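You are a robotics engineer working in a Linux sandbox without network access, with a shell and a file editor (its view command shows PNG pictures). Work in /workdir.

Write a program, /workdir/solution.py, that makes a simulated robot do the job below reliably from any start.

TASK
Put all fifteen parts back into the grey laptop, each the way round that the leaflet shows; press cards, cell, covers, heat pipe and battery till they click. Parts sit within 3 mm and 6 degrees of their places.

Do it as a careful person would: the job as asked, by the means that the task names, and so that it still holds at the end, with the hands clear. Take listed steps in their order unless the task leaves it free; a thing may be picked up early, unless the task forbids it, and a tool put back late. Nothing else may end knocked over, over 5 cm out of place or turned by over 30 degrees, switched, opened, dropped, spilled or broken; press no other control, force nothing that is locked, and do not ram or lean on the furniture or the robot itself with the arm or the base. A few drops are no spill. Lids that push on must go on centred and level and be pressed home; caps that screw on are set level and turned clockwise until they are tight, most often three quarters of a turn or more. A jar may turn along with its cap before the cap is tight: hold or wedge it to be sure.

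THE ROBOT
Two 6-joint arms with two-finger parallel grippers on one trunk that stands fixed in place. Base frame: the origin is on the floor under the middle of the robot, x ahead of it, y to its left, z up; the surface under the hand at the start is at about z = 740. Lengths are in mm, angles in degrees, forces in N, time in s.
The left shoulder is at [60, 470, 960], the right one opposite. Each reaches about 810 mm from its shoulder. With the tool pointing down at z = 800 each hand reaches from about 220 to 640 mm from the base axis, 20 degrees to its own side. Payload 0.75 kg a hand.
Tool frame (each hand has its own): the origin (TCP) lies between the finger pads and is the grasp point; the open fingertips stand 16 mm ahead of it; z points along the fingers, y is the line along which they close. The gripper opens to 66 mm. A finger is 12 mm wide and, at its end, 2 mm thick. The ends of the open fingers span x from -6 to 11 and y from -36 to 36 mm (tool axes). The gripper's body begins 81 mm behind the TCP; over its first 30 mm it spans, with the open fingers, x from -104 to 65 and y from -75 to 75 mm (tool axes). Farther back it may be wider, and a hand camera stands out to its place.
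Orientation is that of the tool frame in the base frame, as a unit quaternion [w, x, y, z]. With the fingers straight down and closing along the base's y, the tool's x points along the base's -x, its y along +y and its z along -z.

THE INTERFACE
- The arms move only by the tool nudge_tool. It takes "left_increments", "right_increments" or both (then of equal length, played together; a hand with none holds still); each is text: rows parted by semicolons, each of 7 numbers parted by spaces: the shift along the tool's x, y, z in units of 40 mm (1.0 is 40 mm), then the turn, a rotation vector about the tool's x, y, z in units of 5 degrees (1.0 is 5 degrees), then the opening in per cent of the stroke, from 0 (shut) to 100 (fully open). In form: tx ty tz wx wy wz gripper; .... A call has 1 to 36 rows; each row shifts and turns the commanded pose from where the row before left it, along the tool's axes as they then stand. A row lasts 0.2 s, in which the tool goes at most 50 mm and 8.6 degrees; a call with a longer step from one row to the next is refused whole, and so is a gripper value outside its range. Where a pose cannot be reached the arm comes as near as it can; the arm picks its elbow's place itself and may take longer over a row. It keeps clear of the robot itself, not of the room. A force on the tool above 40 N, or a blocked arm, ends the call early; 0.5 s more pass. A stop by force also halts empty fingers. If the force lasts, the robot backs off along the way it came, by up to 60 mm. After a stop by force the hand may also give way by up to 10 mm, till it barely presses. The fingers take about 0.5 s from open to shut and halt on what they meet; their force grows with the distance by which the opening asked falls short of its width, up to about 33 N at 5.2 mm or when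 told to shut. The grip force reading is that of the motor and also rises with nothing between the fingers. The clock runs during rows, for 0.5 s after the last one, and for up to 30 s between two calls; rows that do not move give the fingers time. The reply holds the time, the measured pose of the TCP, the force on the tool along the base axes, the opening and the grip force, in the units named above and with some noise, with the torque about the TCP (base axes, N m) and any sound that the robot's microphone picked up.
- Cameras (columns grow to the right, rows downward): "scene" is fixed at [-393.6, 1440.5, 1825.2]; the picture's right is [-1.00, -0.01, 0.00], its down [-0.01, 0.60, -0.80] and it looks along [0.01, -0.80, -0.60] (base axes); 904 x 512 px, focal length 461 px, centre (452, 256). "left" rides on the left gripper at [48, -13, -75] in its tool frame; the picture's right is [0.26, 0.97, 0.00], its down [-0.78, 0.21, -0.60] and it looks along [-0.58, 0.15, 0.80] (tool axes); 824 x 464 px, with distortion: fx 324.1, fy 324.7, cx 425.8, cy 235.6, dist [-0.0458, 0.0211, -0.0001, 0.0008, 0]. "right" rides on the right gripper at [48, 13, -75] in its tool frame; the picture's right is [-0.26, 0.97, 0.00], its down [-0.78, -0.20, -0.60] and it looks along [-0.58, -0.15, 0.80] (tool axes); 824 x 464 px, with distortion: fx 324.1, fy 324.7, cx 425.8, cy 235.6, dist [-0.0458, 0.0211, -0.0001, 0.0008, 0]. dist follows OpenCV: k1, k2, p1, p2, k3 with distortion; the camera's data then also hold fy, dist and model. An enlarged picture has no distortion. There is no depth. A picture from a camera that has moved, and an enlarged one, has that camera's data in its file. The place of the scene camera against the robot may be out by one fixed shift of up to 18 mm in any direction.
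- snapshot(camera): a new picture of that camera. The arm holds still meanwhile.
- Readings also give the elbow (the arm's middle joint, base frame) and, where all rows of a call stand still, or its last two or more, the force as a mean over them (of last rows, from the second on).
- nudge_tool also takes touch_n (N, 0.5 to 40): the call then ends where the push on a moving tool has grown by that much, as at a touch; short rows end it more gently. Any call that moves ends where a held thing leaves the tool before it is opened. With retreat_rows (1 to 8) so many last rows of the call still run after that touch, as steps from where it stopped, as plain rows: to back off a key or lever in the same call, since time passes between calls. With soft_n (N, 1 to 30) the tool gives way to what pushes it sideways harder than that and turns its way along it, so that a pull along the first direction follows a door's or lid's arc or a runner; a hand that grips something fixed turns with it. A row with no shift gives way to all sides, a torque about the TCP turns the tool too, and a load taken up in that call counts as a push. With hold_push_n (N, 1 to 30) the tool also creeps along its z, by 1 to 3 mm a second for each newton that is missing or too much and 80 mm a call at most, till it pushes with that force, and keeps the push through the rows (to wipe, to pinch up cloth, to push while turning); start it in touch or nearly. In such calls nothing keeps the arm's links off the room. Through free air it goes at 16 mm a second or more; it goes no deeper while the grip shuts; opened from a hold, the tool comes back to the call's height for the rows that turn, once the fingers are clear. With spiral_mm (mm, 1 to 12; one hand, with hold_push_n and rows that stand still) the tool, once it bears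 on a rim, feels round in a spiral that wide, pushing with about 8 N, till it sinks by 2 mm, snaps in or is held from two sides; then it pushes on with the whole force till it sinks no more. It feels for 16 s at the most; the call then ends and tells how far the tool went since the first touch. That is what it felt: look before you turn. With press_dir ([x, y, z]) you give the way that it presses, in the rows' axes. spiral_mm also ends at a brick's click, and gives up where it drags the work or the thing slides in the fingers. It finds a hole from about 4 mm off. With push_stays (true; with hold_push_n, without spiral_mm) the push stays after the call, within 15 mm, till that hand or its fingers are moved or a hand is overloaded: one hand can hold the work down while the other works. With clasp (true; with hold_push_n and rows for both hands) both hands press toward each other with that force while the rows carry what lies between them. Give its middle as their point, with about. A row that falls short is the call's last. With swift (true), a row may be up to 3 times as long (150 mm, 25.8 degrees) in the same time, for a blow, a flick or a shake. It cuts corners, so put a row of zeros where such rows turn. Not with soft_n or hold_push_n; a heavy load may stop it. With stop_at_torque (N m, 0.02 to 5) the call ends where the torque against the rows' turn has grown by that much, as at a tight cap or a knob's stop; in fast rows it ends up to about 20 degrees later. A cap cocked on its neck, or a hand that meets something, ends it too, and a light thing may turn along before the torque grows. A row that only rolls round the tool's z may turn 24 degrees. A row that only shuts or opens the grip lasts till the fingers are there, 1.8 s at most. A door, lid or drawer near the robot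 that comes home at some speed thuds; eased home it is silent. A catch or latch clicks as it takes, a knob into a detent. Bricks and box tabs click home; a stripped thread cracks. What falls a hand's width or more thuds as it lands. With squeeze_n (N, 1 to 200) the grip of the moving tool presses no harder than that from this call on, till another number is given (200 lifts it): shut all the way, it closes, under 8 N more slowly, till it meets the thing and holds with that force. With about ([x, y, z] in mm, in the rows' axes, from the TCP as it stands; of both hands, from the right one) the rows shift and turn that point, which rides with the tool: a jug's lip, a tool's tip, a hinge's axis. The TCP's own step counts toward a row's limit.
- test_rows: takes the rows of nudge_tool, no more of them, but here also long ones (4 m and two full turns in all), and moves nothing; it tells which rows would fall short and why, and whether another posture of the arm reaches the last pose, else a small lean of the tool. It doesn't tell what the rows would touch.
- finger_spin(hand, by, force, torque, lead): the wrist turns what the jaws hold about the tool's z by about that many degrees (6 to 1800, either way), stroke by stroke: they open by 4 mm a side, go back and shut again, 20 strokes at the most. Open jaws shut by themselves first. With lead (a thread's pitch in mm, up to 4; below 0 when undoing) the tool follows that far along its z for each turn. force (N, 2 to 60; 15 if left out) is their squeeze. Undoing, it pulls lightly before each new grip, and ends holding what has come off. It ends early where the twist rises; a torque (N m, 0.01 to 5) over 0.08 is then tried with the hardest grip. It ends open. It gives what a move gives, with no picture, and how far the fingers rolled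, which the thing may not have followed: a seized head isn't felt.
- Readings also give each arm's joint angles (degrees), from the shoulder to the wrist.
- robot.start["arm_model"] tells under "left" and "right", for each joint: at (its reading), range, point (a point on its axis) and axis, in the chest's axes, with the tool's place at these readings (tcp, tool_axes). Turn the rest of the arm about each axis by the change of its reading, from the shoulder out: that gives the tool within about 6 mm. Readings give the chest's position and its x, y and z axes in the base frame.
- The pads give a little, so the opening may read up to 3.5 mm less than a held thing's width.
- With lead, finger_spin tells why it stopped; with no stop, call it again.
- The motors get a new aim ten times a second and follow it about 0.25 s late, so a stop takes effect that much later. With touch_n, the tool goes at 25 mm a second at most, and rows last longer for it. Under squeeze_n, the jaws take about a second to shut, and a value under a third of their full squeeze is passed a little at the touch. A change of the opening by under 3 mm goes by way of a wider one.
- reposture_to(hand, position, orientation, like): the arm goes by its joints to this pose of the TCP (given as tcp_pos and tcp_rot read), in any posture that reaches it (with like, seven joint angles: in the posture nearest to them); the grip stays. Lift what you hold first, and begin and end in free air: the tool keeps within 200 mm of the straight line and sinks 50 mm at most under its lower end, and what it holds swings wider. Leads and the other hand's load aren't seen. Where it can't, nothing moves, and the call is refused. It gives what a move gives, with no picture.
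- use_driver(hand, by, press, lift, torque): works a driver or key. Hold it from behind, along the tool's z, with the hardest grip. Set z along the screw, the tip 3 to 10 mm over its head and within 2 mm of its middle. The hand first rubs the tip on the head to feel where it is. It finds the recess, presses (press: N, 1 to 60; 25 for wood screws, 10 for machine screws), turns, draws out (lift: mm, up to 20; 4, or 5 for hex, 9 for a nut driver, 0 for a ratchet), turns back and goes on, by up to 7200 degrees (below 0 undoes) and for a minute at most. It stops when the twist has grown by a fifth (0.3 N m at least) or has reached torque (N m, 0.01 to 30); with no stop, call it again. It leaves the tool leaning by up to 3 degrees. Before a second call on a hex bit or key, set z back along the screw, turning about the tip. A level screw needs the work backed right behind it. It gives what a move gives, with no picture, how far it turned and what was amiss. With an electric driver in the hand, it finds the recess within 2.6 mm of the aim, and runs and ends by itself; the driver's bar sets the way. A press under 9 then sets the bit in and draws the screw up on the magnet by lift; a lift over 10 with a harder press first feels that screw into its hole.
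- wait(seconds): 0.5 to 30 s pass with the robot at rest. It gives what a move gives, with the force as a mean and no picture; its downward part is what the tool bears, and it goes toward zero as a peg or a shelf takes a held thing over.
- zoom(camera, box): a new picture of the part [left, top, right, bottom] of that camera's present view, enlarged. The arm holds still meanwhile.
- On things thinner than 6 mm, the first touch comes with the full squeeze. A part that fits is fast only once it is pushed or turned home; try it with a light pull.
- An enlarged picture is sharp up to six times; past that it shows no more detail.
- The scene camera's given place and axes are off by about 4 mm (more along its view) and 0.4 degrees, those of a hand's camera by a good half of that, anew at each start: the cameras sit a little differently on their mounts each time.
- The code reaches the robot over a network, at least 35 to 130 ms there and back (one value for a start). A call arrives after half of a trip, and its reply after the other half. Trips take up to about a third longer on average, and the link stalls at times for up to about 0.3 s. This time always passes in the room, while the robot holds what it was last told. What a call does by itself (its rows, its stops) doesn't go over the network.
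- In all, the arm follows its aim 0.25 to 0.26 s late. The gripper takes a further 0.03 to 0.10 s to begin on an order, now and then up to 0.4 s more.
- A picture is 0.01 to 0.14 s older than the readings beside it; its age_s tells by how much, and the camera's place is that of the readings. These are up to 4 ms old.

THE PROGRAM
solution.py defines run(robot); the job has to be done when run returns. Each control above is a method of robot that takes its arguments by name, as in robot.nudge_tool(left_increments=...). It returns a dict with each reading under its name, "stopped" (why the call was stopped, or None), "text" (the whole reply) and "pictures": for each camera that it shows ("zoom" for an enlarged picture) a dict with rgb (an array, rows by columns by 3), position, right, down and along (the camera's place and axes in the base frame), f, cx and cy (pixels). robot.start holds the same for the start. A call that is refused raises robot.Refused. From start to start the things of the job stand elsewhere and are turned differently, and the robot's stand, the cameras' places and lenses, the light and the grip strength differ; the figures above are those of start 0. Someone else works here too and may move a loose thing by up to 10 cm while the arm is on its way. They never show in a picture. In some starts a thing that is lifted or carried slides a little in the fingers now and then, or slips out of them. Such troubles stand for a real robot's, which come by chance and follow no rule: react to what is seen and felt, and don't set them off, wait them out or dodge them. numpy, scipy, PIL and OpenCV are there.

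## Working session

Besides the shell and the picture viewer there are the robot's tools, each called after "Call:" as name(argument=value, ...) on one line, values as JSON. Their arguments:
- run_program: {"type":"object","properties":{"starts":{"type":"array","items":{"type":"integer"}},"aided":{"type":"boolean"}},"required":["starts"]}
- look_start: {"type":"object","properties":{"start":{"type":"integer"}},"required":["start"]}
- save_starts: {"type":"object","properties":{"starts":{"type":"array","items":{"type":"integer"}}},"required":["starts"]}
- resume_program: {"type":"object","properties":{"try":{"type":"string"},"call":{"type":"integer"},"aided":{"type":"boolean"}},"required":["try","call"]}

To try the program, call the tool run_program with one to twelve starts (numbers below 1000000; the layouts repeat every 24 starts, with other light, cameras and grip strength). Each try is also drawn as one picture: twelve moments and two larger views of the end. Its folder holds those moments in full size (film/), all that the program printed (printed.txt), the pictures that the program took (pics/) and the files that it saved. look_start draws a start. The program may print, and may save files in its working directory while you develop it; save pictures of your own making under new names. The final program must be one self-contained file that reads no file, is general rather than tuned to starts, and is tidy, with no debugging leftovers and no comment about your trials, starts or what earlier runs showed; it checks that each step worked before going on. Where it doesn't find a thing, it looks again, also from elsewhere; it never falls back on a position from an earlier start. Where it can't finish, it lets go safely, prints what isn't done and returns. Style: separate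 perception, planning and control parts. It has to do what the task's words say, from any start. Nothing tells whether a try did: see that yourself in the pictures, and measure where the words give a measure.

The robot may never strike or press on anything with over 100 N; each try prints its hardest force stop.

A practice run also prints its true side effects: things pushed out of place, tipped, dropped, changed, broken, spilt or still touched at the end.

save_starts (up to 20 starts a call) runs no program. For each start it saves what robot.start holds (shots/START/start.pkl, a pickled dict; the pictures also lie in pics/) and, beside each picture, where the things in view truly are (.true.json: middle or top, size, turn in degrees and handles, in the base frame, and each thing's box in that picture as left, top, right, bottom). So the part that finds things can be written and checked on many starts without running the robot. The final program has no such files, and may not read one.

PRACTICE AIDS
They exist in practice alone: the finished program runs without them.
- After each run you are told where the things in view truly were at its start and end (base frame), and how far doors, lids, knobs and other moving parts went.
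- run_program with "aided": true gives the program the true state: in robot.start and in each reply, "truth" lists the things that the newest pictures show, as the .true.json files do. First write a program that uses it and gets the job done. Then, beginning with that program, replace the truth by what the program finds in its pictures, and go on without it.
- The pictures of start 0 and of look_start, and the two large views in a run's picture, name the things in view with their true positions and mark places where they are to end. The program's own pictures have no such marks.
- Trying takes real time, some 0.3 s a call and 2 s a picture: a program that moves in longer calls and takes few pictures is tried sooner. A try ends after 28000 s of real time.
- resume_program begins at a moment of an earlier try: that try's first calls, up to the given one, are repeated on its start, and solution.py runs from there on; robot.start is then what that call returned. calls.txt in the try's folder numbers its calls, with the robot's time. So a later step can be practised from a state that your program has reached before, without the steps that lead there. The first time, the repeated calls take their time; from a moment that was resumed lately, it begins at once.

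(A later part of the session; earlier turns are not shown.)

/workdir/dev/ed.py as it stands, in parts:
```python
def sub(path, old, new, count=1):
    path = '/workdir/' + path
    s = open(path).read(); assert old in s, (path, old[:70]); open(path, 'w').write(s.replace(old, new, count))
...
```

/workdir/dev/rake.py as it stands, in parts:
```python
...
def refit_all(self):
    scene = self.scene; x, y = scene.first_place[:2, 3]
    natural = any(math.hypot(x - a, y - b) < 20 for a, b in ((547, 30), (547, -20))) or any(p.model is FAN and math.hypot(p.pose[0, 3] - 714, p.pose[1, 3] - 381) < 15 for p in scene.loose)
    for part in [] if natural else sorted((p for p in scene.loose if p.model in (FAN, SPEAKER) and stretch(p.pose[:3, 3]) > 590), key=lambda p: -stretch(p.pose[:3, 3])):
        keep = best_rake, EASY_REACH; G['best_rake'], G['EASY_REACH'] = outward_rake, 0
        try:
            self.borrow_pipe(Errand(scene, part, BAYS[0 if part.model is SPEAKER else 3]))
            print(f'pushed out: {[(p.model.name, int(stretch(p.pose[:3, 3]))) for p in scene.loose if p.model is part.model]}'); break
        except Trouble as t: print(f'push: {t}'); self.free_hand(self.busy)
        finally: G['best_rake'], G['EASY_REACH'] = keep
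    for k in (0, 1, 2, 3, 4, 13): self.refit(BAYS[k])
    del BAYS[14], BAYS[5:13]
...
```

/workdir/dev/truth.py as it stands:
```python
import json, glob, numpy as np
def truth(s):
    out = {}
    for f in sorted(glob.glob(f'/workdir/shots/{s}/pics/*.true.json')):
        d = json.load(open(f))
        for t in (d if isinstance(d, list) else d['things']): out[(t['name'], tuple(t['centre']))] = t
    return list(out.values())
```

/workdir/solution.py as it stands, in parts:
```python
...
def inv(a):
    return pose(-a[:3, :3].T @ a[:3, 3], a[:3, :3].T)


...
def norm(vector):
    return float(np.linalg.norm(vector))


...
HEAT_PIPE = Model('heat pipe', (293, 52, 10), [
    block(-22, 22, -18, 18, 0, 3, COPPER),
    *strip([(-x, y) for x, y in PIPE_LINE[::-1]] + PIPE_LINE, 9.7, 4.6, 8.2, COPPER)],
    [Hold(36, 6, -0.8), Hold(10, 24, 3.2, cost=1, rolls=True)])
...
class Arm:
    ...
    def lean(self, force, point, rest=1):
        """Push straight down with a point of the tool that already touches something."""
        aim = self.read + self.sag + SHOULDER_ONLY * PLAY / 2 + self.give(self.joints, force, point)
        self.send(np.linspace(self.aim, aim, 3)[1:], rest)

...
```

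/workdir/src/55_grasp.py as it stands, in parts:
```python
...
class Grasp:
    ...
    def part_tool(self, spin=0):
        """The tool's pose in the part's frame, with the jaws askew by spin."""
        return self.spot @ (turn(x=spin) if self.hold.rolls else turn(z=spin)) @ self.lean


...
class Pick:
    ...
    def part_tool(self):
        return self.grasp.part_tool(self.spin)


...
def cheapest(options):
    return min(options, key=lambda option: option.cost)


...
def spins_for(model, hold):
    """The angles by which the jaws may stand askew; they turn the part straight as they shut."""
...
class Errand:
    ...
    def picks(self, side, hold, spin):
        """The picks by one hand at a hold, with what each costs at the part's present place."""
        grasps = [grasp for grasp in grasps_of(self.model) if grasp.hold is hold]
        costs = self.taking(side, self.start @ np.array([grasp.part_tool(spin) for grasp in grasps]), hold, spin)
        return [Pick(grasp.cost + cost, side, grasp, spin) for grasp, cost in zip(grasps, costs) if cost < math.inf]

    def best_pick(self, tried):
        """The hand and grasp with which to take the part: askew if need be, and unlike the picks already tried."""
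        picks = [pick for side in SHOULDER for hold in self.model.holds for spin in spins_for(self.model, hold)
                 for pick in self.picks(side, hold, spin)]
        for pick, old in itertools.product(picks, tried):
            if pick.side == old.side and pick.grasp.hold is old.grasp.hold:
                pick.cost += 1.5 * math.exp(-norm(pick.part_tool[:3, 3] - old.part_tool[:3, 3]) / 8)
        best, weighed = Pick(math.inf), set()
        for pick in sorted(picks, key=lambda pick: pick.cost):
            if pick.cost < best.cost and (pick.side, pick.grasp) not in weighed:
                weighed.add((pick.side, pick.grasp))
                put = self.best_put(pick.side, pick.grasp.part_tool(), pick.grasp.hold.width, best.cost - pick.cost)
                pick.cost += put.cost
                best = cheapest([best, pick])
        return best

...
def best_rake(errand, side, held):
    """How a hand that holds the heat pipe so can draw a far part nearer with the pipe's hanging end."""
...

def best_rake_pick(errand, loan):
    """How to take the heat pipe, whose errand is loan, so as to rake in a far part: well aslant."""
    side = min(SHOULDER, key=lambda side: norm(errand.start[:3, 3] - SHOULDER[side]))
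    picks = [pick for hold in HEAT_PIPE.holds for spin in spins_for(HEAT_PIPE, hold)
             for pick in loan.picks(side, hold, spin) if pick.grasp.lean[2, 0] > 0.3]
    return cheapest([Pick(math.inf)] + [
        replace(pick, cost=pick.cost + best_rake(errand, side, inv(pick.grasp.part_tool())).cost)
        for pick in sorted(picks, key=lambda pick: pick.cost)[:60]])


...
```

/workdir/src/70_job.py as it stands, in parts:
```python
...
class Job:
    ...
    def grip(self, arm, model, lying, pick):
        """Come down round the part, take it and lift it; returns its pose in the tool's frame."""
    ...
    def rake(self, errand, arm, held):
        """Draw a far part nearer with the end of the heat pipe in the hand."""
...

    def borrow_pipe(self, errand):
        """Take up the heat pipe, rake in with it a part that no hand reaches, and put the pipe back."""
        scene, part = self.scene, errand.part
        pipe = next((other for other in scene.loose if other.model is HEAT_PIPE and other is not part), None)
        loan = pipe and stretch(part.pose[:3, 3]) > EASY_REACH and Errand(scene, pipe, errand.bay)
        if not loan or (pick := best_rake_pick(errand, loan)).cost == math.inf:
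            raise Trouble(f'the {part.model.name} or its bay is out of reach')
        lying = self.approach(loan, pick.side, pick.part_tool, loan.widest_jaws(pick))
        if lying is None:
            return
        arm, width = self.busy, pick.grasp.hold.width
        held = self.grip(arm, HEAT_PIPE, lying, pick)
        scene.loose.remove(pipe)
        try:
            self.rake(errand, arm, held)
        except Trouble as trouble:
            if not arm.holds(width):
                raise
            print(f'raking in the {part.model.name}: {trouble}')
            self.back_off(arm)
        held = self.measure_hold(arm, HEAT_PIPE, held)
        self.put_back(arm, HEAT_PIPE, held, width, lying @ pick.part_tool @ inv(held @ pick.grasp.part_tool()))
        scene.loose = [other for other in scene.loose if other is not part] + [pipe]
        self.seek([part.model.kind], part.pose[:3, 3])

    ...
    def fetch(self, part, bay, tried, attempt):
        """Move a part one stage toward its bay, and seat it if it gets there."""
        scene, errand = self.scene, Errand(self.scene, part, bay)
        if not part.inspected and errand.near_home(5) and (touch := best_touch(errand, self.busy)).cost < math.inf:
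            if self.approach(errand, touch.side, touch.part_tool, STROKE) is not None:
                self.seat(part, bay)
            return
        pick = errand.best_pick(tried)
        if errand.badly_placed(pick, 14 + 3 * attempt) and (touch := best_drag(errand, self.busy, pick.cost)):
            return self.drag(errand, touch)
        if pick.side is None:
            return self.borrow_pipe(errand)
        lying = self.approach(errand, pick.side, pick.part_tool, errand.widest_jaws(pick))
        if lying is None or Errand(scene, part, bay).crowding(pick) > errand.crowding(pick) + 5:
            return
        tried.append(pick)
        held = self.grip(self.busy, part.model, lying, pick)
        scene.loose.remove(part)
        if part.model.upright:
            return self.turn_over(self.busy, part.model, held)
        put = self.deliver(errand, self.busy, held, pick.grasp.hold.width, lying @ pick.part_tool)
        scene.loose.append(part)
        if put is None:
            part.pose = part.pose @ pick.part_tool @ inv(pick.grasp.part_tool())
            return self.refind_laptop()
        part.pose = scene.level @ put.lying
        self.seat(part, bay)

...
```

```bash
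cd /workdir; cat src/20_kin.py | head -70; cat src/50_plan.py; grep -n "#17[5-7]\|#22[4-9]\|#23[0-4]" runs/031_start66/notes.txt | cut -c1-220; sed -n '176,178p' runs/031_start66/calls.txt | cut -c1-300
```

```text
# ---------------------------------------------------------------- kinematics

UPPER_ARM, UPPER_ARM_BEND, FOREARM, HAND = 305.94, 11.31, 300.0, 199.8
SHOULDER = {'left': np.array([60.0, 470.0, 960.0]), 'right': np.array([60.0, -470.0, 960.0])}
SENSE = {'left': -1.0, 'right': 1.0}
LOWEST_JOINTS = np.array([-120.0, -80.0, 24.0, -140.0, 14.0, -174.0])
HIGHEST_JOINTS = np.array([120.0, 67.0, 170.0, 140.0, 120.0, 174.0])


def about_y(angle):
    c, s = math.cos(math.radians(angle)), math.sin(math.radians(angle))
    return np.array([[c, 0, s], [0, 1, 0], [-s, 0, c]])


def about_z(angle):
    c, s = math.cos(math.radians(angle)), math.sin(math.radians(angle))
    return np.array([[c, -s, 0], [s, c, 0], [0, 0, 1]])


def forward(side, q):
    """The tool's pose at the joint angles q."""
    sense = SENSE[side]
    waist = about_z(sense * q[0])
    upper, fore = waist @ about_y(q[1] + UPPER_ARM_BEND), waist @ about_y(q[1] + q[2])
    tool = fore @ about_z(sense * q[3]) @ about_y(q[4]) @ about_z(sense * q[5])
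    return pose(SHOULDER[side] + UPPER_ARM * upper[:, 2] + FOREARM * fore[:, 2] + HAND * tool[:, 2], tool)


def inverse(side, tool):
    """The joint angles (elbow up, wrist bent down) for one or many poses of the tool; stretched out beyond reach."""
    sense = SENSE[side]
    x, y, z = (tool[..., :3, 3] - HAND * tool[..., :3, 2] - SHOULDER[side]).T
    cosine = (x * x + y * y + z * z - UPPER_ARM ** 2 - FOREARM ** 2) / (2 * UPPER_ARM * FOREARM)
    bend = np.arccos(np.clip(cosine, -1, 1))
    waist = np.arctan2(y, x)
    upper = np.arctan2(np.hypot(x, y), z) - np.arctan2(FOREARM * np.sin(bend), UPPER_ARM + FOREARM * np.cos(bend))
    along_x, along_y, up = tool.T[:3, :3].swapaxes(0, 1)
    out, aside = np.cos(waist) * along_x + np.sin(waist) * along_y, np.cos(waist) * along_y - np.sin(waist) * along_x
    below = np.cos(upper + bend) * out - np.sin(upper + bend) * up
    ahead = np.sin(upper + bend) * out + np.cos(upper + bend) * up
    angles = np.degrees([sense * waist, upper, bend, sense * np.arctan2(aside[2], below[2]),
                         np.arccos(ahead[2].clip(-1, 1)), sense * np.arctan2(ahead[1], -ahead[0])])
    return angles.T + [0, -UPPER_ARM_BEND, UPPER_ARM_BEND, 0, 0, 0]


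def facing(heading, pitch):
    """A downward tool with its camera toward heading, leaning so that the camera rises with pitch."""
    return pose(rotation=about_z(heading) @ np.diag([1.0, -1.0, -1.0]) @ about_y(pitch))

# ---------------------------------------------------------------- planning: postures and paths

PLATFORM_FRONT, PLATFORM_TOP, BASE_RADIUS = 174.0, 855.0, 100.0    # the robot's own body, with the room it keeps
# Points on the gripper's body, the block opposite its camera, the camera and the wrist, in the tool's frame.
GRIPPER = np.array([[x, y, z] for xs, ys, zs in (
    ((-35, -2, 30), np.linspace(-75, 75, 11), (-81, -111)), ((-104, -85, -60), (-24, -8, 8, 24), (-81, -125)),
    ((50, 70), np.linspace(-38, 38, 6), (-72, -125)), ((-45, 45), (-45, 45), (-200,)))
    for x in xs for y in ys for z in zs], float)
FINGER_SKIN = np.array([[x, y, 15.2 - back] for back in (0, 2, 5, 10, 20, 35) for y in (0, 1.5 + 0.38 * back)
                        for x in np.linspace(-0.9 - 0.32 * back, 9.1 + 0.21 * back, 5)])
FINGERTIP = FINGER_BLADE[[2, 0]]    # the two corners of a tip, the second on the camera's side
CARRYING_ROOM = 16.0
OVERSHOOT = 12.0    # how much higher a long move is aimed, since it may end too low
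FOLD = np.array([0, -0.5, 1, 0, -0.5, 0])    # the change of the joints that draws the hand in


def leeway(q):
    """How far each joint is from its nearer limit."""
    return np.minimum(q - LOWEST_JOINTS, HIGHEST_JOINTS - q)


def strain(side, tools):
    """What poses of the tool cost the arm; infinite where it cannot take them or those just above them."""
    room = np.minimum(leeway(inverse(side, tools)), leeway(inverse(side, shift(z=25) @ tools)))
    costs = ((1 - room / 12).clip(0) + 3 * (1 - room / 2).clip(0)).sum(-1)
    return np.where(room.min(-1) < 0, math.inf, costs)


def body_room(points):
    """How far a set of points stays from the robot's own body."""
    platform = np.maximum(points[..., 0] - PLATFORM_FRONT, points[..., 2] - PLATFORM_TOP)
    return np.minimum(platform, stretch(points) - BASE_RADIUS).min(-1)


def pose_error(tool, goal, point):
    """The shift of a point of the tool and the turn, in the base's axes, that take the tool to the goal."""
    return np.r_[apply(goal, point) - apply(tool, point), rotvec(goal @ inv(tool))]


def jacobian(side, q, point):
    tool = forward(side, q)
    return np.array([pose_error(tool, forward(side, q + 0.01 * axis), point) for axis in np.eye(6)]).T / 0.01


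def nearest_posture(side, tool, near, point):
    """The posture for a pose of the tool; at the arm's limits the tool leans so that the point still gets there."""
    q = inverse(side, tool)
    if leeway(q).min() >= 0 and abs(q[5] - near[5]) < 120:
        return q
    return least_squares(lambda q: pose_error(forward(side, q), tool, point) * [1, 1, 1, 0.2, 0.2, 0.6],
                         np.clip(near, LOWEST_JOINTS, HIGHEST_JOINTS), bounds=(LOWEST_JOINTS, HIGHEST_JOINTS)).x


def bearing(side, point):
    """The direction from an arm's shoulder to a point."""
    return math.degrees(math.atan2(point[1] - SHOULDER[side][1], point[0] - SHOULDER[side][0]))


def stretch(points):
    """How far points are from the nearer shoulder, seen from above."""
    return np.min([np.linalg.norm((points - shoulder)[..., :2], axis=-1) for shoulder in SHOULDER.values()], axis=0)


def viewpoint(side, mount, target, distance, heading):
    """A posture that shows target in the part of the picture above the fingers, from as steeply as it can."""
    upright = facing(heading, 16.0) @ shift(*-apply(mount, distance * np.array([0, -0.33, 0.94])))
    outward = bearing(side, target)
    for lean in (0, -10, 10, -20, 20, -30, -40):
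        tool = shift(*target) @ turn(z=outward) @ turn(y=lean) @ turn(z=-outward) @ upright
        q = inverse(side, tool)
        if leeway(q).min() >= 0 and stretch(apply(tool, GRIPPER)).min() > BASE_RADIUS + 10:
            return q
    return None


def spaced(side, start, end, step):
    """Joint angles from start (left out) to end, so close that the tool goes step mm at most between them."""
    for count in itertools.count(1):
        path = np.linspace(start, end, count + 1)
        tools = [forward(side, q) for q in path]
        moves = (inv(a) @ b for a, b in zip(tools, tools[1:]))
        if all(norm(move[:3, 3]) <= step and norm(rotvec(move)) <= step * 0.18 for move in moves):
            return list(path[1:])


def raised(side, q, height):
    """The posture with the hand so much higher, by the shoulder alone."""
    reach = norm(forward(side, q)[:2, 3] - SHOULDER[side][:2])
    return q - np.eye(6)[1] * np.degrees(height / reach)


class Relief:
    """The heights of everything that the hands could meet, on a millimetre grid."""
    CORNER, CELLS = np.array([0, -850]), np.array([1100, 1700])

    def __init__(self, scene, without=None):
        self.heights = np.full(self.CELLS[::-1], TABLE, np.float32)
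        self.firm = np.zeros(self.CELLS[::-1], np.uint8)    # where a part could be laid on top
        posts = LAPTOP_RIM + [post for bay in BAYS for post in bay.guides]
        shapes = [(apply(scene.level, prism.corners()), 1) for prism in scene.laptop_prisms()]
        shapes += [(apply(scene.level, post.corners()), 0) for post in posts]
        shapes += [(apply(part.pose, prism.corners()), 0) for part in scene.loose + scene.boards
                   if part is not without for prism in part.model.prisms]
        shapes += [(apply(first.pose, first.model.prisms[0].corners() * [0.7, 0.7, 0]), 0) for first in scene.stands
                   if not (without and overlap(first, without))]
        shapes += [(corners, 0) for corners in scene.surroundings()]
        for corners, firm in sorted(shapes, key=lambda shape: shape[0][:, 2].max()):
            paint(self.heights, corners[:, :2] - self.CORNER, float(corners[:, 2].max()))
            paint(self.firm, corners[:, :2] - self.CORNER, firm)
        self.near = cv2.dilate(self.heights, np.ones((3, 3)))
        self.around = np.maximum(cv2.dilate(self.heights, np.ones((17, 17))), PEDESTAL)
        self.around[:, :int(PLATFORM_FRONT - self.CORNER[0])] = PLATFORM_TOP
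        for x, y, z in SHOULDER.values():
            paint(self.around, disc(x, y, BASE_RADIUS, 0, 0, GREY).outline - self.CORNER, z + 100)

    def under(self, grid, points):
        cells = np.clip(np.round(points[..., :2]).astype(int) - self.CORNER, 0, self.CELLS - 1)
        return grid[cells[..., 1], cells[..., 0]]

    def room(self, heights, points):
        return (points[..., 2] - self.under(heights, points)).min(-1)

    def finger_room(self, tools, opening):
        return self.room(self.near, apply_each(tools, np.vstack(finger_pieces(opening, [FINGER_SKIN]))))

    def crowding(self, tools, opening, width=None):
        """What it costs to have the hand at poses and to shut it there to a width; infinite if it hits something."""
        gripper = apply_each(tools, GRIPPER)
        fingers, body = self.finger_room(tools, opening), self.room(self.around, gripper)
        costs = (0.8 - fingers).clip(0) + 6 * (-1 - fingers).clip(0) + (9 - body).clip(0) / 3
        costs += (16 - body_room(gripper)).clip(0) / 4
        if width:
            shutting = np.minimum(self.finger_room(tools, width + 1), self.finger_room(tools, (width + opening) / 2))
            costs += 8 * (np.minimum(fingers, 0.5) - shutting - 0.5).clip(0)
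        return np.where((fingers < -2.5) | (body < 3), math.inf, costs)

    def reach_costs(self, side, tools, opening, width=None):
        """Strain and crowding together, for many poses of the tool."""
        costs = strain(side, tools)
        costs[costs < math.inf] += self.crowding(tools[costs < math.inf], opening, width)
        return costs


def route(side, start, end, relief, load, step):
    """A low path between two postures that keeps the hand and its load (points in the tool's frame) clear."""
    points, plain = np.vstack([GRIPPER, load]), np.array([start] + spaced(side, start, end, step))
    arch = np.sin(np.linspace(0, np.pi, len(plain))).clip(0) ** 0.6
    options = []
    for fold in (0, 12, 25, 45, -15):
        path = np.clip(plain + fold * arch[:, None] * FOLD, LOWEST_JOINTS, HIGHEST_JOINTS)
        lifts = np.zeros(len(path))
        for k, q in enumerate(path):
            while lifts[k] < 400 and relief.room(
                    relief.around, apply(forward(side, raised(side, q, lifts[k])), points)) < CARRYING_ROOM:
                lifts[k] += 4 + lifts[k] / 10
        lifts = np.max([np.r_[lifts[1:], 0], lifts, np.r_[0, lifts[:-1]]], axis=0)
        lifts = np.minimum(np.maximum.accumulate(lifts), np.maximum.accumulate(lifts[::-1])[::-1])
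        options.append((lifts.max() + abs(fold), [raised(side, q, lift) for q, lift in zip(path, lifts)]))
        if lifts.max() < 25:
            break
    return [raised(side, q, OVERSHOOT) for q in min(options, key=lambda option: option[0])[1] + [end]]
134: 317.5 #176     sight 60 0.92 403 [-0.28  0.01  0.27] [-0.32 -0.42 -0.05] at [257.5  97.2 751.7] tilt 1.8
135: 317.5 #176     creep 0 [-0.6 -0.4 -2.4 -0.4  0.6 -0.5] -> [-0.6 -0.4 -2.4 -0.4  0.6 -0.5]
136: 319.2 #177 !! fan: row 4 (row 4: the arm would meet the robot's body; short by 4.0 mm and 0.0 degrees)
159: 415.3 #224     sight 75 0.91 385 [-0.79  0.05 -0.46] [-0.04 -0.28  0.06] at [257.2  97.5 751.8] tilt 1.9
160: 419.9 #228     creep 4 [ 3.1  4.6  4.1  0.  -0.7  0. ] -> [-0.7 -0.8 -2.3 -0.7  0.2  0.1]
161: 421.5 #230     sight 76 0.86 357 [-0.03 -0.16 -0.23] [ 0.06  0.06 -0.03] at [257.2  97.3 751.6] tilt 1.8
162: 422.9 #231     creep 1 [-1.1 -1.9 -1.  -0.1 -0.2 -0.1] -> [-0.9 -0.2  0.1  0.6  0.1 -0.7]
163: 426.0 #234     inhand 77 0.85 264 [-0.01  0.38  0.  ] [ 0.16  0.06 -0.59] at [258.1  96.5 776.1] tilt 2.1
164: 426.0 #234   held gap 35.1 tip in part [[3.5, 0.1, -0.9], [-5.1, -0.0, 4.3]] turn [-0.4  0.6  0.4]
165: 426.0 #234 RAKE fan right [ 782.19 -183.82  740.  ] 777.0 cost 0.7 [[721.0, -208.0, 772.0], [820.0, -169.0, 762.0], [820.0, -169.0, 742.0], [721.0, -208.0, 742.0]]
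176 317.6 s zoom
177 319.2 s nudge_tool
178 320.9 s nudge_tool
```

```bash
cd /workdir; cat dev/hook.py; cat dev/pl.py; cat dev/lib.py | head -40
```

```text
# ---- development only
import pickle, time, traceback, base64, zlib, sys, builtins
np.set_printoptions(suppress=True, precision=2, linewidth=200)
LOG, SEEN, MOVES, NOW, CALLS, STATES, TAG, JOB = [], [], [], [0.0], [0], [], [''], []
NOTES, REPLY = open('notes.txt', 'w'), [None]
def note(*a): builtins.print(f'{NOW[0]:6.1f} #{CALLS[0]}', *a, flush=True, file=NOTES)
def print(*a): note('!!', *a); builtins.print(f'{NOW[0]:.0f}', str(a[0])[:110])
def wrapped(owner, name):
    def deco(f):
        old = owner[name] if isinstance(owner, dict) else getattr(owner, name)
        new = lambda *a, **k: f(old, *a, **k)
        owner.__setitem__(name, new) if isinstance(owner, dict) else setattr(owner, name, new)
    return deco
G = globals()
@wrapped(Arm, 'look')
def _(old, self, *a):
    v = old(self, *a); v.number = len(LOG); s = JOB[0].scene
    LOG.append(dict(side=self.side, jpg=cv2.imencode('.jpg', v.image.astype('u1'), [1, 96])[1], lens=v.lens, joints=v.joints, gap=v.gap, offsets=self.offsets.copy(), mount=self.mount.copy(), given=None, t=NOW[0], tag=TAG[0], by=sys._getframe(2).f_code.co_name + '/' + sys._getframe(3).f_code.co_name, call=CALLS[0],
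                    seated=s and {BAYS.index(b): T for b, T in s.seated.items()}, loose=s and [(p.model.name, p.pose) for p in s.loose], laptop=s and s.laptop))
    return v
@wrapped(Arm, 'send')
def _(old, self, aims, rest=0):
    before = self.aim.copy(), self.read.copy()
    try: old(self, aims, rest)
    finally:
        r = REPLY[0] or self.link.robot.start
        MOVES.append(dict(side=self.side, before=before, aim=self.aim.copy(), read=self.read.copy(), n=len(aims), t=r['time_s'], sag=self.sag.copy(), force=r[self.side + '_ft_force'], torque=r[self.side + '_ft_torque'], gap=self.gap, opening=self.opening, call=CALLS[0], by=sys._getframe(2).f_code.co_name))
@wrapped(Link, 'call')
def _(old, self, control, **k):
    CALLS[0] += 1; r = old(self, control, **k); NOW[0] = r.get('time_s', NOW[0])
    if control != 'zoom': REPLY[0] = r
    if r.get('heard') or r.get('stopped'): note('    heard', r.get('heard'), 'stopped', r.get('stopped'), control)
    return r
def seen(kind, view, model, guess, s):
    SEEN.append((view.number, model.name, s.pose, guess, s.support))
    note('    ' + kind, view.number, f'{s.support:.2f} {s.length:.0f}', s.pose[:3, 3] - guess[:3, 3], rotvec(inv(guess) @ s.pose), 'at', s.pose[:3, 3].round(1), f'tilt {tilt_of(s.pose):.1f}'); return s
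@wrapped(G, 'sight')
def _(old, view, model, guess, doubt): return seen('sight', view, model, guess, old(view, model, guess, doubt))
@wrapped(G, 'sight_held')
def _(old, view, model, held): return seen('inhand', view, model, view.tool @ held, old(view, model, held))
LAST = [None]
@wrapped(G, 'fit')
def _(old, *a): LAST[0] = old(*a); return LAST[0]
@wrapped(Scene, 'track_laptop')
def _(old, self, view, *a):
    b = self.laptop
    try: old(self, view, *a)
    finally:
        s = LAST[0]; SEEN.append((view.number, 'laptop', s.pose, b, s.support))
        note('    laptop', view.number, f'{s.support:.2f} {s.length:.0f}', s.pose[:3, 3] - b[:3, 3], rotvec(inv(self.level) @ s.pose), f'z {s.pose[2, 3]:.1f}')
@wrapped(Scene, 'discover')
def _(old, self, views, models, **k):
    before = list(self.loose); r = old(self, views, models, **k)
    if models and views: note(k or '', '  discover', [v.number for v in views], len(models), [(p.model.name, *p.pose[:2, 3].round().astype(int).tolist(), round(yaw_of(p.pose))) for p in self.loose if p not in before], 'missing', [m.name for m in self.wanted()]); return r
@wrapped(G, 'calibrate_joints')
def _(old, arms, *a):
    r = old(arms, *a); note('calibrated', r[:3, 3], [arm.offsets for arm in arms]); return r
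@wrapped(Arm, 'creep')
def _(old, self, goal, point, *a):
    c, e = CALLS[0], pose_error(self.tool, goal, point); r = old(self, goal, point, *a)
    note('    creep', CALLS[0] - c, e.round(1), '->', pose_error(self.tool, goal, point).round(1)); return r
@wrapped(Errand, 'best_pick')
def _(old, self, tried):
    p = old(self, tried)
    if p.side: note('PICK', self.model.name, self.part.pose[:3, 3].round(), p.side, f'cost {p.cost:.1f} pitch {np.degrees(np.arcsin(p.grasp.part_tool()[2, 0])):.0f} spin {p.spin} width {p.grasp.hold.width} at', apply(p.grasp.part_tool(), TIP).round(0))
    return p
@wrapped(Job, 'grip')
def _(old, self, arm, model, lying, pick):
    r = old(self, arm, model, lying, pick); note(f'  held gap {arm.gap}', 'tip in part', apply(inv(r), FINGERTIP).round(1).tolist(), 'turn', rotvec(r @ pick.grasp.part_tool()).round(1)); return r
LAND = [None, None]
@wrapped(Job, 'land')
def _(old, self, errand, arm, put, held):
    standing = put.standing; note('  land at', standing[:3, 3], round(tilt_of(standing)), f'standoff {errand.standoff(standing @ inv(held), arm.gap + 1):.1f}'); LAND[:] = standing, held
    try: old(self, errand, arm, put, held)
    finally: LAND[0] = None
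    e = inv(self.scene.laptop @ standing) @ arm.tool @ LAND[1]; note('  landed', e[:3, 3], rotvec(e), 'latched' * self.link.latched)
@wrapped(Job, 'check_hold')
def _(old, self, arm, model, held):
    r = LAND[1] = old(self, arm, model, held)
    if LAND[0] is not None: e = inv(self.scene.laptop @ LAND[0]) @ arm.tool @ r; note('    off', e[:3, 3], rotvec(e))
    return r
@wrapped(Arm, 'lean')
def _(old, self, force, point, *a):
    old(self, force, point, *a); note('    lean', force, apply(inv(JOB[0].scene.laptop) @ self.tool, point), REPLY[0][self.side + '_ft_force'])
@wrapped(Job, 'inspect')
def _(old, self, view, part):
    lying = inv(self.scene.level) @ part.pose; r = old(self, view, part); note('  LIES', part.model.name, (inv(lying) @ r)[:3, 3], rotvec(inv(lying) @ r), 'latched' * self.link.latched); return r
@wrapped(G, 'find_leaflet')
def _(old, views, laptop):
    r = old(views, laptop); note('leaflet', (inv(laptop) @ r)[:2, 3]); return r
@wrapped(Arm, 'stroke')
def _(old, self, move, force, point):
    b = self.tool; old(self, move, force, point); note('  STROKE', self.side, move, 'went', pose_error(b, self.tool, point), REPLY[0][self.side + '_ft_force'])
@wrapped(Arm, 'haul')
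def _(old, self, goal, point):
    b, c = self.tool, CALLS[0]
    try: old(self, goal, point)
    finally: note('  HAUL', self.side, CALLS[0] - c, pose_error(b, goal, point), 'went', pose_error(b, self.tool, point), 'gap', self.gap)
@wrapped(Job, 'refind_laptop')
def _(old, self, *a):
    b = self.scene.laptop; r = old(self, *a); note('  refound laptop', r, self.scene.laptop[:3, 3] - b[:3, 3], f'{yaw_of(inv(b) @ self.scene.laptop):.1f}'); return r
@wrapped(G, 'best_spill')
def _(old, scene, side, model, held):
    r = old(scene, side, model, held); note('  SPILL', model.name, side, 'at', apply(r @ held, np.zeros(3)).round(), f'tilt {tilt_of(r @ held):.0f} pitch {np.degrees(np.arcsin(r[2, 0])):.0f}', inverse(side, r).round()); return r
@wrapped(G, 'right_face')
def _(old, view, model, lying):
    r = old(view, model, lying)
    if sys._getframe(2).f_code.co_name == 'identify' and (not r or model.upright): note('    face', view.number, model.name, r, f'{markings(view, model.prisms[0], lying):.3f}')
    return r
@wrapped(Job, 'draw_laptop_nearer')
def _(old, self): STATES.append(state(self)); note('== haul state', len(STATES) - 1, 'boards', [(inv(self.scene.level) @ p.pose)[:2, 3].round() for p in self.scene.boards]); old(self)
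@wrapped(Job, 'refit')
def _(old, self, bay):
    if bay in self.scene.seated: return
    STATES.append(state(self)); TAG[0] = BAYS.index(bay); note('== bay', TAG[0], bay.model.name, 'state', len(STATES) - 1); old(self, bay)
    note('== done' if bay in self.scene.seated else '== FAILED', TAG[0])
@wrapped(Job, '__init__')
def _(old, self, robot): JOB[:] = [self]; old(self, robot)
def dump(**extra): pickle.dump(dict(views=LOG, seen=SEEN, moves=MOVES, states=STATES, **extra), open('log.pkl', 'wb'))
def state(job):
    s = job.scene
    return dict(calls=CALLS[0], bay=len(STATES), arms={k: {n: v for n, v in a.__dict__.items() if n != 'link'} for k, a in job.arms.items()},
                busy=job.busy and job.busy.side, laptop=s.laptop, leaflet=s.leaflet, first_place=s.first_place, stands=[(p.model.name, p.pose) for p in s.stands], boards=[(BOARDS.index(p.model), p.pose) for p in s.boards], loose=[(p.model.name, p.pose) for p in s.loose], seated={BAYS.index(b): T for b, T in s.seated.items()})
def restore(robot, st):
    job = Job.__new__(Job); job.arms = {}; job.link = Link(robot); CALLS[0] = st['calls']; models = {m.name: m for b in BAYS for m in b.model.faces}; JOB[:] = [job]
    for k, d in st['arms'].items():
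        a = job.arms[k] = Arm.__new__(Arm); a.link = job.link; a.__dict__.update(d)
    job.begun = {BAYS[k] for k in st['seated']}; job.busy = job.arms.get(st['busy']); s = job.scene = Scene(st['laptop']); s.leaflet = st['leaflet'] if 'leaflet' in st else pose(st['surroundings'][2][[4, 5]].mean(0) + [6, 0, 0], s.level[:3, :3]); s.first_place = st.get('first_place', s.level)
    s.boards = [Part(BOARDS[n], T) for n, T in st.get('boards', [])]; s.stands = [Part(models[n], T) for n, T in st.get('stands', [])]; s.loose = [Part(models[n], T) for n, T in st['loose']]; s.seated = {BAYS[k]: T for k, T in st['seated'].items()}
    return job
_run = run
def run(robot):
    t = time.process_time()
    try: _run(robot)
    except Exception: traceback.print_exc(file=sys.stdout)
    note('cpu', round(time.process_time() - t), 'views', len(LOG)); dump()
@wrapped(Job, 'rake')
def _(old, self, errand, arm, held):
    r = G['best_rake'](errand, arm.side, held); note('RAKE', errand.model.name, arm.side, errand.start[:3, 3], stretch(errand.start[:3, 3]).round(), f'cost {r.cost:.1f}', apply_each(r.tools, r.end[None])[:, 0].round().tolist())
    reach = arm.reach
    def logged(tool, point, *a, **k):
        reach(tool, point, *a, **k); note('    rake at', apply(arm.tool, point).round(1), 'miss', pose_error(arm.tool, tool, point).round(1), REPLY[0][arm.side + '_ft_force'])
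        if G.get('RAKE_PICTURES'): sight_held(arm.look(), HEAT_PIPE, held)
    arm.reach = logged
    try: old(self, errand, arm, held)
    finally: del arm.reach
"pl.py layouts...: the planner alone, from the true places"
exec(open('/workdir/dev/lib.py').read())
from multiprocessing import Pool
cv2.setNumThreads(1)
laps=pickle.load(open('/workdir/dev/laps.pkl','rb'))
LEAF={0:(30,178),16:(81,229),4:(-90,232),18:(-35,185),2:(-85,215),13:(25,220),14:(45,175),22:(-10,220),23:(-25,225),3:(20,230),5:(-15,180),6:(40,205),8:(85,190),1:(65,168),11:(70,230),20:(40,180)}
def pitch_of(T): return np.degrees(np.arcsin(T[2,0]))
class A: side='left'; tool=shift(400,300,900)@facing(180,0)
def scene_for(s):
    L=shift(round((laps[s][0,3]-497)/50)*50+497,round((laps[s][1,3]-30)/50)*50+30,LAPTOP_LEVEL)@turn(z=-90)
    sc=Scene(L); sc.leaflet=L@shift(*LEAF.get(s,(0,200)),-11); sc.loose=[Part(m,T) for m,T,t in true_parts(s)]; sc.stands=[replace(p) for p in sc.loose if p.model.holds[0].height<=0]; sc.boards=[Part(BOARDS[n],T) for n,T in pickle.load(open('/workdir/dev/boards.pkl','rb'))[s]]; return sc
def plan(sc, p, b):
    L=sc.level; w=(b.model.name.split()[-1][:4] if 'heat' in b.model.name else b.model.name[:4])+' '
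    for leg in range(6):
        E=Errand(sc,p,b); k=E.best_pick([])
        t=best_drag(E,A,k.cost) if E.badly_placed(k,14+3*leg) else None
        if k.side is None or t:
            if t is None: return w.upper()+'XX'+('' if E.finishes else 'bay')+str(p.pose[:2,3].astype(int))
            w+=f'DRAG{t.side[0]}{p.pose[:2,3].astype(int)}'; p.pose=t.move@p.pose; continue
        put=E.best_put(k.side,k.grasp.part_tool(),k.grasp.hold.width)
        w+=f'{k.side[0]}{pitch_of(k.grasp.part_tool()):.0f}'+(f'w{k.grasp.hold.width}' if k.grasp.hold is not p.model.holds[0] else '')+(f's{k.spin}' if k.spin and p.model.period else '')+(f'/T{tilt_of(put.standing):.0f}' if tilt_of(put.standing)>1 else '')+(f'({k.cost:.0f})' if k.cost>8 else '')
        p.pose=L@put.lying
        if put.final:
            t=best_touch(Errand(sc,p,b),A) if b.clicks else None
            return w+(f' P{t.cost:.0f}' if t and t.cost>10 else '')
        w+='>%.0f,%.0f,%.0f>'%(*put.lying[:2,3],yaw_of(put.lying))
    return w.upper()+'LOOP'
def work(s):
    sc=scene_for(s); line=[]; t0=time.time(); h=best_haul(sc); head=f'{s} {sc.level[:2,3].astype(int)}'
    if h and not os.environ.get('NOHAUL'): head+=f' haul {h.side[0]} {h.move[:2,3]} at {apply(h.part_tool,TIP).round()} pitch {pitch_of(h.part_tool):.0f} cost {h.cost:.1f}'; sc.laptop=h.move@sc.laptop
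    for b in BAYS:
        ps=[p for p in sc.loose if p.model is b.model]
        if not ps: line.append(b.model.name[:4]+' ?'); continue
        side=np.sign(-b.seat[0,3]); p=max(ps,key=lambda p:side*p.pose[1,3])
        line.append(plan(sc,p,b)); sc.loose.remove(p); sc.seated[b]=b.seat
    return head+'\n   '+' | '.join(w for w in line if len(w)>8)+' %.0fs'%(time.time()-t0)
if __name__=='__main__':
    with Pool(2) as pool:
        for r in pool.imap(work,map(int,sys.argv[1:])): print(r,flush=True)
import glob, pickle, sys, json, time
import os
for _f in sorted(glob.glob(os.environ.get('SRC', '/workdir/src') + '/*.py')): exec(compile(open(_f).read(), _f, 'exec'))
np.set_printoptions(suppress=True, precision=2, linewidth=220)
exec(open('/workdir/dev/truth.py').read())
def save(f, im): cv2.imwrite(f, np.ascontiguousarray(np.clip(im, 0, 255).astype('u1')[..., ::-1]))
def _m(p, R): return pose(p, Rotation.from_matrix(np.array(R).T).as_matrix())
CAM = {'left': _m([47.6, -13, -75], [[0.257, 0.966, 0], [-0.775, 0.206, -0.598], [-0.578, 0.153, 0.802]]), 'right': _m([47.6, 12.6, -74.8], [[-0.257, 0.966, 0], [-0.775, -0.206, -0.598], [-0.578, -0.153, 0.802]])}
class FakeArm:
    def __init__(s, side, offsets=None, mount=None): s.side = side; s.offsets = np.zeros(6) if offsets is None else np.array(offsets); s.mount = CAM[side] if mount is None else mount
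def draw(view, items, scale=1, gain=1):
    "items: (prisms, pose[, covers])"
    im = cv2.resize(np.clip(view.image * gain, 0, 255).astype('u1'), None, fx=scale, fy=scale, interpolation=cv2.INTER_CUBIC)
    for it in items:
        e = expected_edges(view, *it)
        if len(e.points) == 0: continue
        off, found = measure_edges(view.image, e, 3.0); found = ((abs(off) < 1.7) * found).max(1) > 0.5
        for p, f in zip((e.pixels + 0.5) * scale - 0.5, found): cv2.circle(im, tuple((p * 16).astype(int)), 12, (0, 255, 0) if f else (255, 0, 255), -1, cv2.LINE_AA, 4)
    return im
def montage(f, ims, cols, scale=1):
    ims = [cv2.resize(np.clip(i, 0, 255).astype('u1'), None, fx=scale, fy=scale, interpolation=cv2.INTER_AREA) for i in ims]
    h = max(i.shape[0] for i in ims); w = max(i.shape[1] for i in ims)
    M = np.zeros(((len(ims) + cols - 1) // cols * h, cols * w, 3), np.uint8)
    for k, im in enumerate(ims): M[k // cols * h:k // cols * h + im.shape[0], k % cols * w:k % cols * w + im.shape[1]] = im
    save(f, M)
def text(im, s, y=16): cv2.putText(im, s, (3, y), 0, 0.55, (255, 255, 0), 2); return im
def make_view(l, k=0):
    a = FakeArm(l['side'], l['offsets'], l['mount']); a.given_mount = l['given']; K = l['lens']
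    v = View(dict(rgb=cv2.imdecode(l['jpg'], 1), f=K[0, 0], cx=K[0, 2] + .5, cy=K[1, 2] + .5), a, l['joints'], l['gap']); v.tag = l['tag']; v.t = l['t']; v.number = k
    return v
class Lazy:
    def __init__(s, logs): s.logs = logs
    def __len__(s): return len(s.logs)
    def __getitem__(s, k): return make_view(s.logs[k], k)
def load(run, as_logged=True):
    L = pickle.load(open(f'/workdir/runs/{run}/log.pkl', 'rb'))
    return Lazy(L['views']), None, L
def calib(views, arms):
    for a in arms.values(): calibrate_mount(a, [v for v in views if v.arm is a and v.tag in ('sweep', 'first', 'calib')])
    for v in views: v.locate()
```

```bash
cd /workdir; cat > /tmp/e.py <<'EOF'
exec(open('/workdir/dev/ed.py').read())
g, j = '/workdir/src/55_grasp.py', '/workdir/src/70_job.py'
sub(g, '''        for pick, old in itertools.product(picks, tried):
            if pick.side == old.side and pick.grasp.hold is old.grasp.hold:
                pick.cost += 1.5 * math.exp(-norm(pick.part_tool[:3, 3] - old.part_tool[:3, 3]) / 8)
        best, weighed = Pick(math.inf), set()
        for pick in sorted(picks, key=lambda pick: pick.cost):
''', '''        for pick, old in itertools.product(picks, tried):
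            if pick.side == old.side and pick.grasp.hold is old.grasp.hold:
                pick.cost += 1.5 * math.exp(-norm(pick.part_tool[:3, 3] - old.part_tool[:3, 3]) / 8)
        return sorted(picks, key=lambda pick: pick.cost)

    def best_pick(self, tried):
        """The hand and grasp with which to take the part, given where it can be put down from there."""
        best, weighed = Pick(math.inf), set()
        for pick in self.ranked_picks(tried):
''')
sub(g, '''    def best_pick(self, tried):
        """The hand and grasp with which to take the part: askew if need be, and unlike the picks already tried."""
''', '''    def ranked_picks(self, tried):
        """All ways to take the part, cheapest first; those that are like the ones already tried cost more."""
''')
sub(g, 'def best_rake_pick(errand, loan):', 'def best_rake_pick(errand, loan, tried):')
sub(g, '''    picks = [pick for hold in HEAT_PIPE.holds for spin in spins_for(HEAT_PIPE, hold)
             for pick in loan.picks(side, hold, spin) if pick.grasp.lean[2, 0] > 0.3]
    return cheapest([Pick(math.inf)] + [
        replace(pick, cost=pick.cost + best_rake(errand, side, inv(pick.grasp.part_tool())).cost)
        for pick in sorted(picks, key=lambda pick: pick.cost)[:60]])
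''', '''    picks = [pick for pick in loan.ranked_picks(tried) if pick.side == side and pick.grasp.lean[2, 0] > 0.3][:60]
    for pick in picks:
        pick.cost += best_rake(errand, side, inv(pick.grasp.part_tool())).cost
    return cheapest([Pick(math.inf)] + picks)
''')
sub(j, 'def borrow_pipe(self, errand):', 'def borrow_pipe(self, errand, tried):')
sub(j, 'best_rake_pick(errand, loan))', 'best_rake_pick(errand, loan, tried))')
sub(j, '''        arm, width = self.busy, pick.grasp.hold.width
        held = self.grip(arm, HEAT_PIPE''', '''        arm, width = self.busy, pick.grasp.hold.width
        tried.append(pick)
        held = self.grip(arm, HEAT_PIPE''')
sub(j, 'return self.borrow_pipe(errand)', 'return self.borrow_pipe(errand, tried)')
sub('/workdir/dev/rake.py', 'else 3]))', 'else 3]), [])')
EOF
python /tmp/e.py; dev/mk.sh; python dev/lint.py | grep -v "unused local"; awk 'length>120' solution.py; dev/n.sh 031_start66 452 585 170 | grep -v "sight 8[67]" | tail -42; dev/n.sh 031_start69 395 450 170 | head -30
```

```text
2165 solution.py
unused {'run', 'BLUE'}
unknown attrs set()
long lines []
 478.1 #266 discover [85] 2 [('fan', 697, -209, 95)] missing ['heat pipe']
 491.6 #272 STROKE right [-37.59 -13.68 0. ] went [-38.43 -14.57 0.07 -0.43 0.65 0.85] [22.9, 9.4, -2.7]
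 493.3 #273 PICK fan [ 659. -224. 741.] right cost 16.3 pitch 21 spin 0 width 54 at [-0. -3. 6.]
 506.8 #278 sight 88 0.98 448 [ 0.07 0.35 -0.3 ] [0.09 0.14 0.08] at [ 658.1 -225.5 739.7] tilt 0.4
 509.5 #281 sight 89 0.94 442 [-0.35 -0.18 0.13] [ 0.02 0.19 -0.01] at [ 657.7 -225.7 739.8] tilt 0.5
 512.8 #284 inhand 90 0.98 400 [-0.01 0.05 0.26] [-0.19 0.25 0.2 ] at [ 659.8 -224.9 761.8] tilt 1.1
 512.8 #284 held gap 52.6 tip in part [[-0.1, 2.2, 3.0], [-0.1, -7.2, 6.5]] turn [-0.2 0.4 -0.3]
 522.0 #287 inhand 91 0.96 400 [-0.04 -0.05 -0.15] [-0.42 -0.31 -0.06] at [505.9 -46.4 801.3] tilt 29.5
 522.0 #287 land at [121. 63.08 11.2 ] 30 standoff -11.6
 523.8 #289 inhand 92 0.96 400 [-0.06 0.03 0.07] [ 0.07 0.16 -0. ] at [510. -46.9 767.7] tilt 31.1
 523.8 #289 off [-1.27 3.98 -1.74] [ 0.68 1.59 -0.28]
 528.4 #294 inhand 93 0.92 401 [-0. -0.03 0. ] [ 0.02 -0.3 -0.16] at [504.2 -49.9 765.2] tilt 29.3
 528.4 #294 off [ 1.08 -0.48 0.54] [-0.81 -0.22 -0.21]
 528.4 #294 landed [ 1.08 -0.48 0.54] [-0.81 -0.22 -0.21] 
 531.8 #297 sight 94 0.91 444 [ 1.27 0.06 -2.53] [ 0.12 0.82 -0.03] at [509.8 -49.1 749. ] tilt 0.2
 531.8 #297 LIES fan [0.32 0.02 0.32] [-0.17 -0.16 -0.17] 
 531.8 #297 == done 4
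 531.8 #297 == bay 13 heat pipe state 6
 536.1 #299 discover [95] 1 [('heat pipe', 259, 100, -93)] missing []
 536.1 #299 PICK heat pipe [259. 100. 747.] left cost 2.0 pitch 14 spin 0 width 36 at [-4. 0. 0.]
 546.1 #302 sight 96 0.93 455 [ 2.41 -5.11 5.69] [-1.58 -0.17 -0.56] at [261.3 95. 752.2] tilt 1.6
 547.6 #304 sight 97 0.91 448 [-0.32 0.02 -0.17] [-0.12 -0.12 -0.09] at [261. 95. 752.] tilt 1.7
 549.4 #306 sight 98 0.90 419 [ 0.23 0.35 -0.05] [ 0.12 -0.06 0.03] at [261.2 95.3 752. ] tilt 1.6
 553.8 #310 inhand 99 0.89 315 [-0.05 -0.21 -0.4 ] [ 0.11 -0.31 -0.29] at [261.6 94.6 778. ] tilt 1.3
 553.8 #310 held gap 35.2 tip in part [[-9.6, -0.0, -0.5], [0.1, 0.0, 1.7]] turn [0. 0.9 0.3]
 557.5 #312 inhand 100 0.86 312 [ 0.02 -0.03 0.15] [-0.76 0.21 0.08] at [523.8 69.3 784.1] tilt 0.5
 557.5 #312 land at [ 0. 77. 1.95] 0 standoff -0.9
 559.3 #314 inhand 101 0.86 313 [-0.01 0.04 0.09] [-0.08 -0.12 -0.01] at [525.1 71.6 758.5] tilt 0.7
 559.3 #314 off [1.59 2.24 6.41] [-0.49 -0.19 0.13]
 564.1 #319 inhand 102 0.86 313 [ 0. -0.11 -0.1 ] [ 0.36 0.14 -0.02] at [523.2 72.3 755.8] tilt 0.5
 564.1 #319 off [0.86 0.13 3.66] [-0.36 0.18 -0.32]
 564.1 #319 landed [0.86 0.13 3.66] [-0.36 0.18 -0.32] 
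 567.4 #322 sight 103 0.92 462 [ 0.29 -0.17 0.63] [-1.78 0.23 -0.35] at [523.4 72.9 752.8] tilt 1.8
 567.4 #322 LIES heat pipe [0.45 0.08 1.79] [-1.05 0.04 -0.38] 
 574.6 #327 heard snap stopped None nudge_tool
 574.6 #327 lean 6 [ 1.5 79.61 11.26] [11.7, -9.2, 7.8]
 575.6 #328 lean 0 [ 1.82 79.93 11.18] [15.5, -8.7, 7.8]
 579.0 #331 sight 104 0.91 488 [ 0.34 -0.24 -1.52] [-0.98 0.19 -0.04] at [523.8 72.7 751.3] tilt 2.7
 579.0 #331 LIES heat pipe [-0.4 0.04 -1.9 ] [-1.78 0.46 0.04] latched
 579.0 #331 == done 13
 584.0 #332 !! all fifteen parts are fitted
 584.0 #332 cpu 110 views 105
 400.3 #235 inhand 78 0.92 403 [ 0.75 -0.05 -2.56] [-3.48 -0.69 0.45] at [564.3 -39.5 810.9] tilt 33.7
 402.1 #237 inhand 79 0.92 403 [-0.08 0.05 0.1 ] [ 0.18 0.36 -0.08] at [560.1 -39.5 804. ] tilt 29.8
 402.1 #237 land at [121. 63.08 11.2 ] 30 standoff -13.7
 403.7 #239 inhand 80 0.88 403 [ 0.17 -0.03 -0.08] [ 0.39 -0.08 0.09] at [561. -40.6 771.9] tilt 30.3
 403.7 #239 off [-0.51 5.49 5.86] [-0.31 0.28 -0.4 ]
 411.3 #246 !! fan: stopped in row 2 (right hand): the held thing left the tool
 419.6 #251 discover [81] 1 [('fan', 565, -44, -88)] missing []
 423.0 #253 sight 82 0.94 448 [-0.95 0.29 3.88] [-0.45 -1.22 -0.22] at [563.9 -44. 753.2] tilt 2.0
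 423.0 #253 sight 82 0.51 448 [-2.67 2.45 3.98] [-0.12 0.11 -7.57] at [562.2 -41.9 753.3] tilt 1.5
 423.0 #253 sight 82 0.59 448 [-4.96 0.24 3.74] [ 0.09 0.7 -0.35] at [559.9 -44.1 753.1] tilt 1.9
 423.0 #253 sight 82 0.47 448 [-2.85 -1.62 3.51] [ 0.12 -0.08 0.5 ] at [562. -45.9 752.8] tilt 1.5
 423.0 #254 sight 83 0.95 448 [-0.16 -0.26 -0.04] [-0.27 -0.67 0.03] at [563.8 -44.3 753.2] tilt 2.5
 423.0 #254 LIES fan [ 0.04 -0.05 0.01] [-0.23 -0.65 0.04] 
 423.0 #254 PICK fan [564. -44. 753.] right cost 2.4 pitch 32 spin 0 width 54 at [0. 4. 7.]
 434.7 #257 sight 84 0.94 448 [0.03 0.54 0.73] [-0.38 -0.19 0.11] at [563.8 -43.7 753.5] tilt 2.8
 434.7 #257 sight 84 0.47 448 [-1.92 2.49 0.79] [-0.2 0.06 -3.25] at [561.8 -41.8 753.6] tilt 2.9
 434.7 #257 sight 84 0.59 448 [-4.05 0.45 0.68] [0.12 0.06 0. ] at [559.7 -43.8 753.5] tilt 2.7
 434.7 #257 sight 84 0.50 448 [-2.2 -1.52 0.62] [-0.21 0.06 -8.41] at [561.5 -45.8 753.4] tilt 2.6
 436.9 #259 sight 85 0.95 447 [ 0.02 -0.05 -0.18] [-0.63 -0.71 -0.17] at [563.8 -43.8 753.3] tilt 3.3
 439.2 #262 sight 86 0.96 448 [ 0.14 -0.25 0.19] [-0.36 -0.37 -0.07] at [563.9 -44.1 753.5] tilt 3.7
 444.3 #267 inhand 87 0.98 396 [ 0.45 -0.01 0.54] [-0.08 -1.13 -0.64] at [563.3 -47.4 775.3] tilt 4.3
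 444.3 #267 held gap 52.9 tip in part [[0.0, -1.5, 2.8], [0.0, 7.1, 7.9]] turn [-1.3 1.3 -0. ]
 445.9 #269 inhand 88 0.96 397 [ 0.06 -0.06 0.07] [ 0.57 -0.33 -0.08] at [566. -37.7 792.2] tilt 1.6
 445.9 #269 land at [121. 66.7 -2.3] 0 standoff -1.9
 447.4 #271 inhand 89 0.93 398 [ 0.01 0.02 -0.11] [ 0.13 -0.04 0.03] at [562.5 -39.5 757.7] tilt 0.7
 447.4 #271 off [-1.02 -0.45 6.4 ] [0.33 0.41 0.06]Traceback (most recent call last):
  File "/tmp/e.py", line 3, in <module>
    sub(g, '''        for pick, old in itertools.product(picks, tried):
    ~~~^^^^^^^^^^^^^^^^^^^^^^^^^^^^^^^^^^^^^^^^^^^^^^^^^^^^^^^^^^^^^^^^
                if pick.side == old.side and pick.grasp.hold is old.grasp.hold:
                ^^^^^^^^^^^^^^^^^^^^^^^^^^^^^^^^^^^^^^^^^^^^^^^^^^^^^^^^^^^^^^^
    ...<11 lines>...
            for pick in self.ranked_picks(tried):
            ^^^^^^^^^^^^^^^^^^^^^^^^^^^^^^^^^^^^^
    ''')
    ^^^^
  File "<string>", line 3, in sub
FileNotFoundError: [Errno 2] No such file or directory: '/workdir//workdir/src/55_grasp.py'
```

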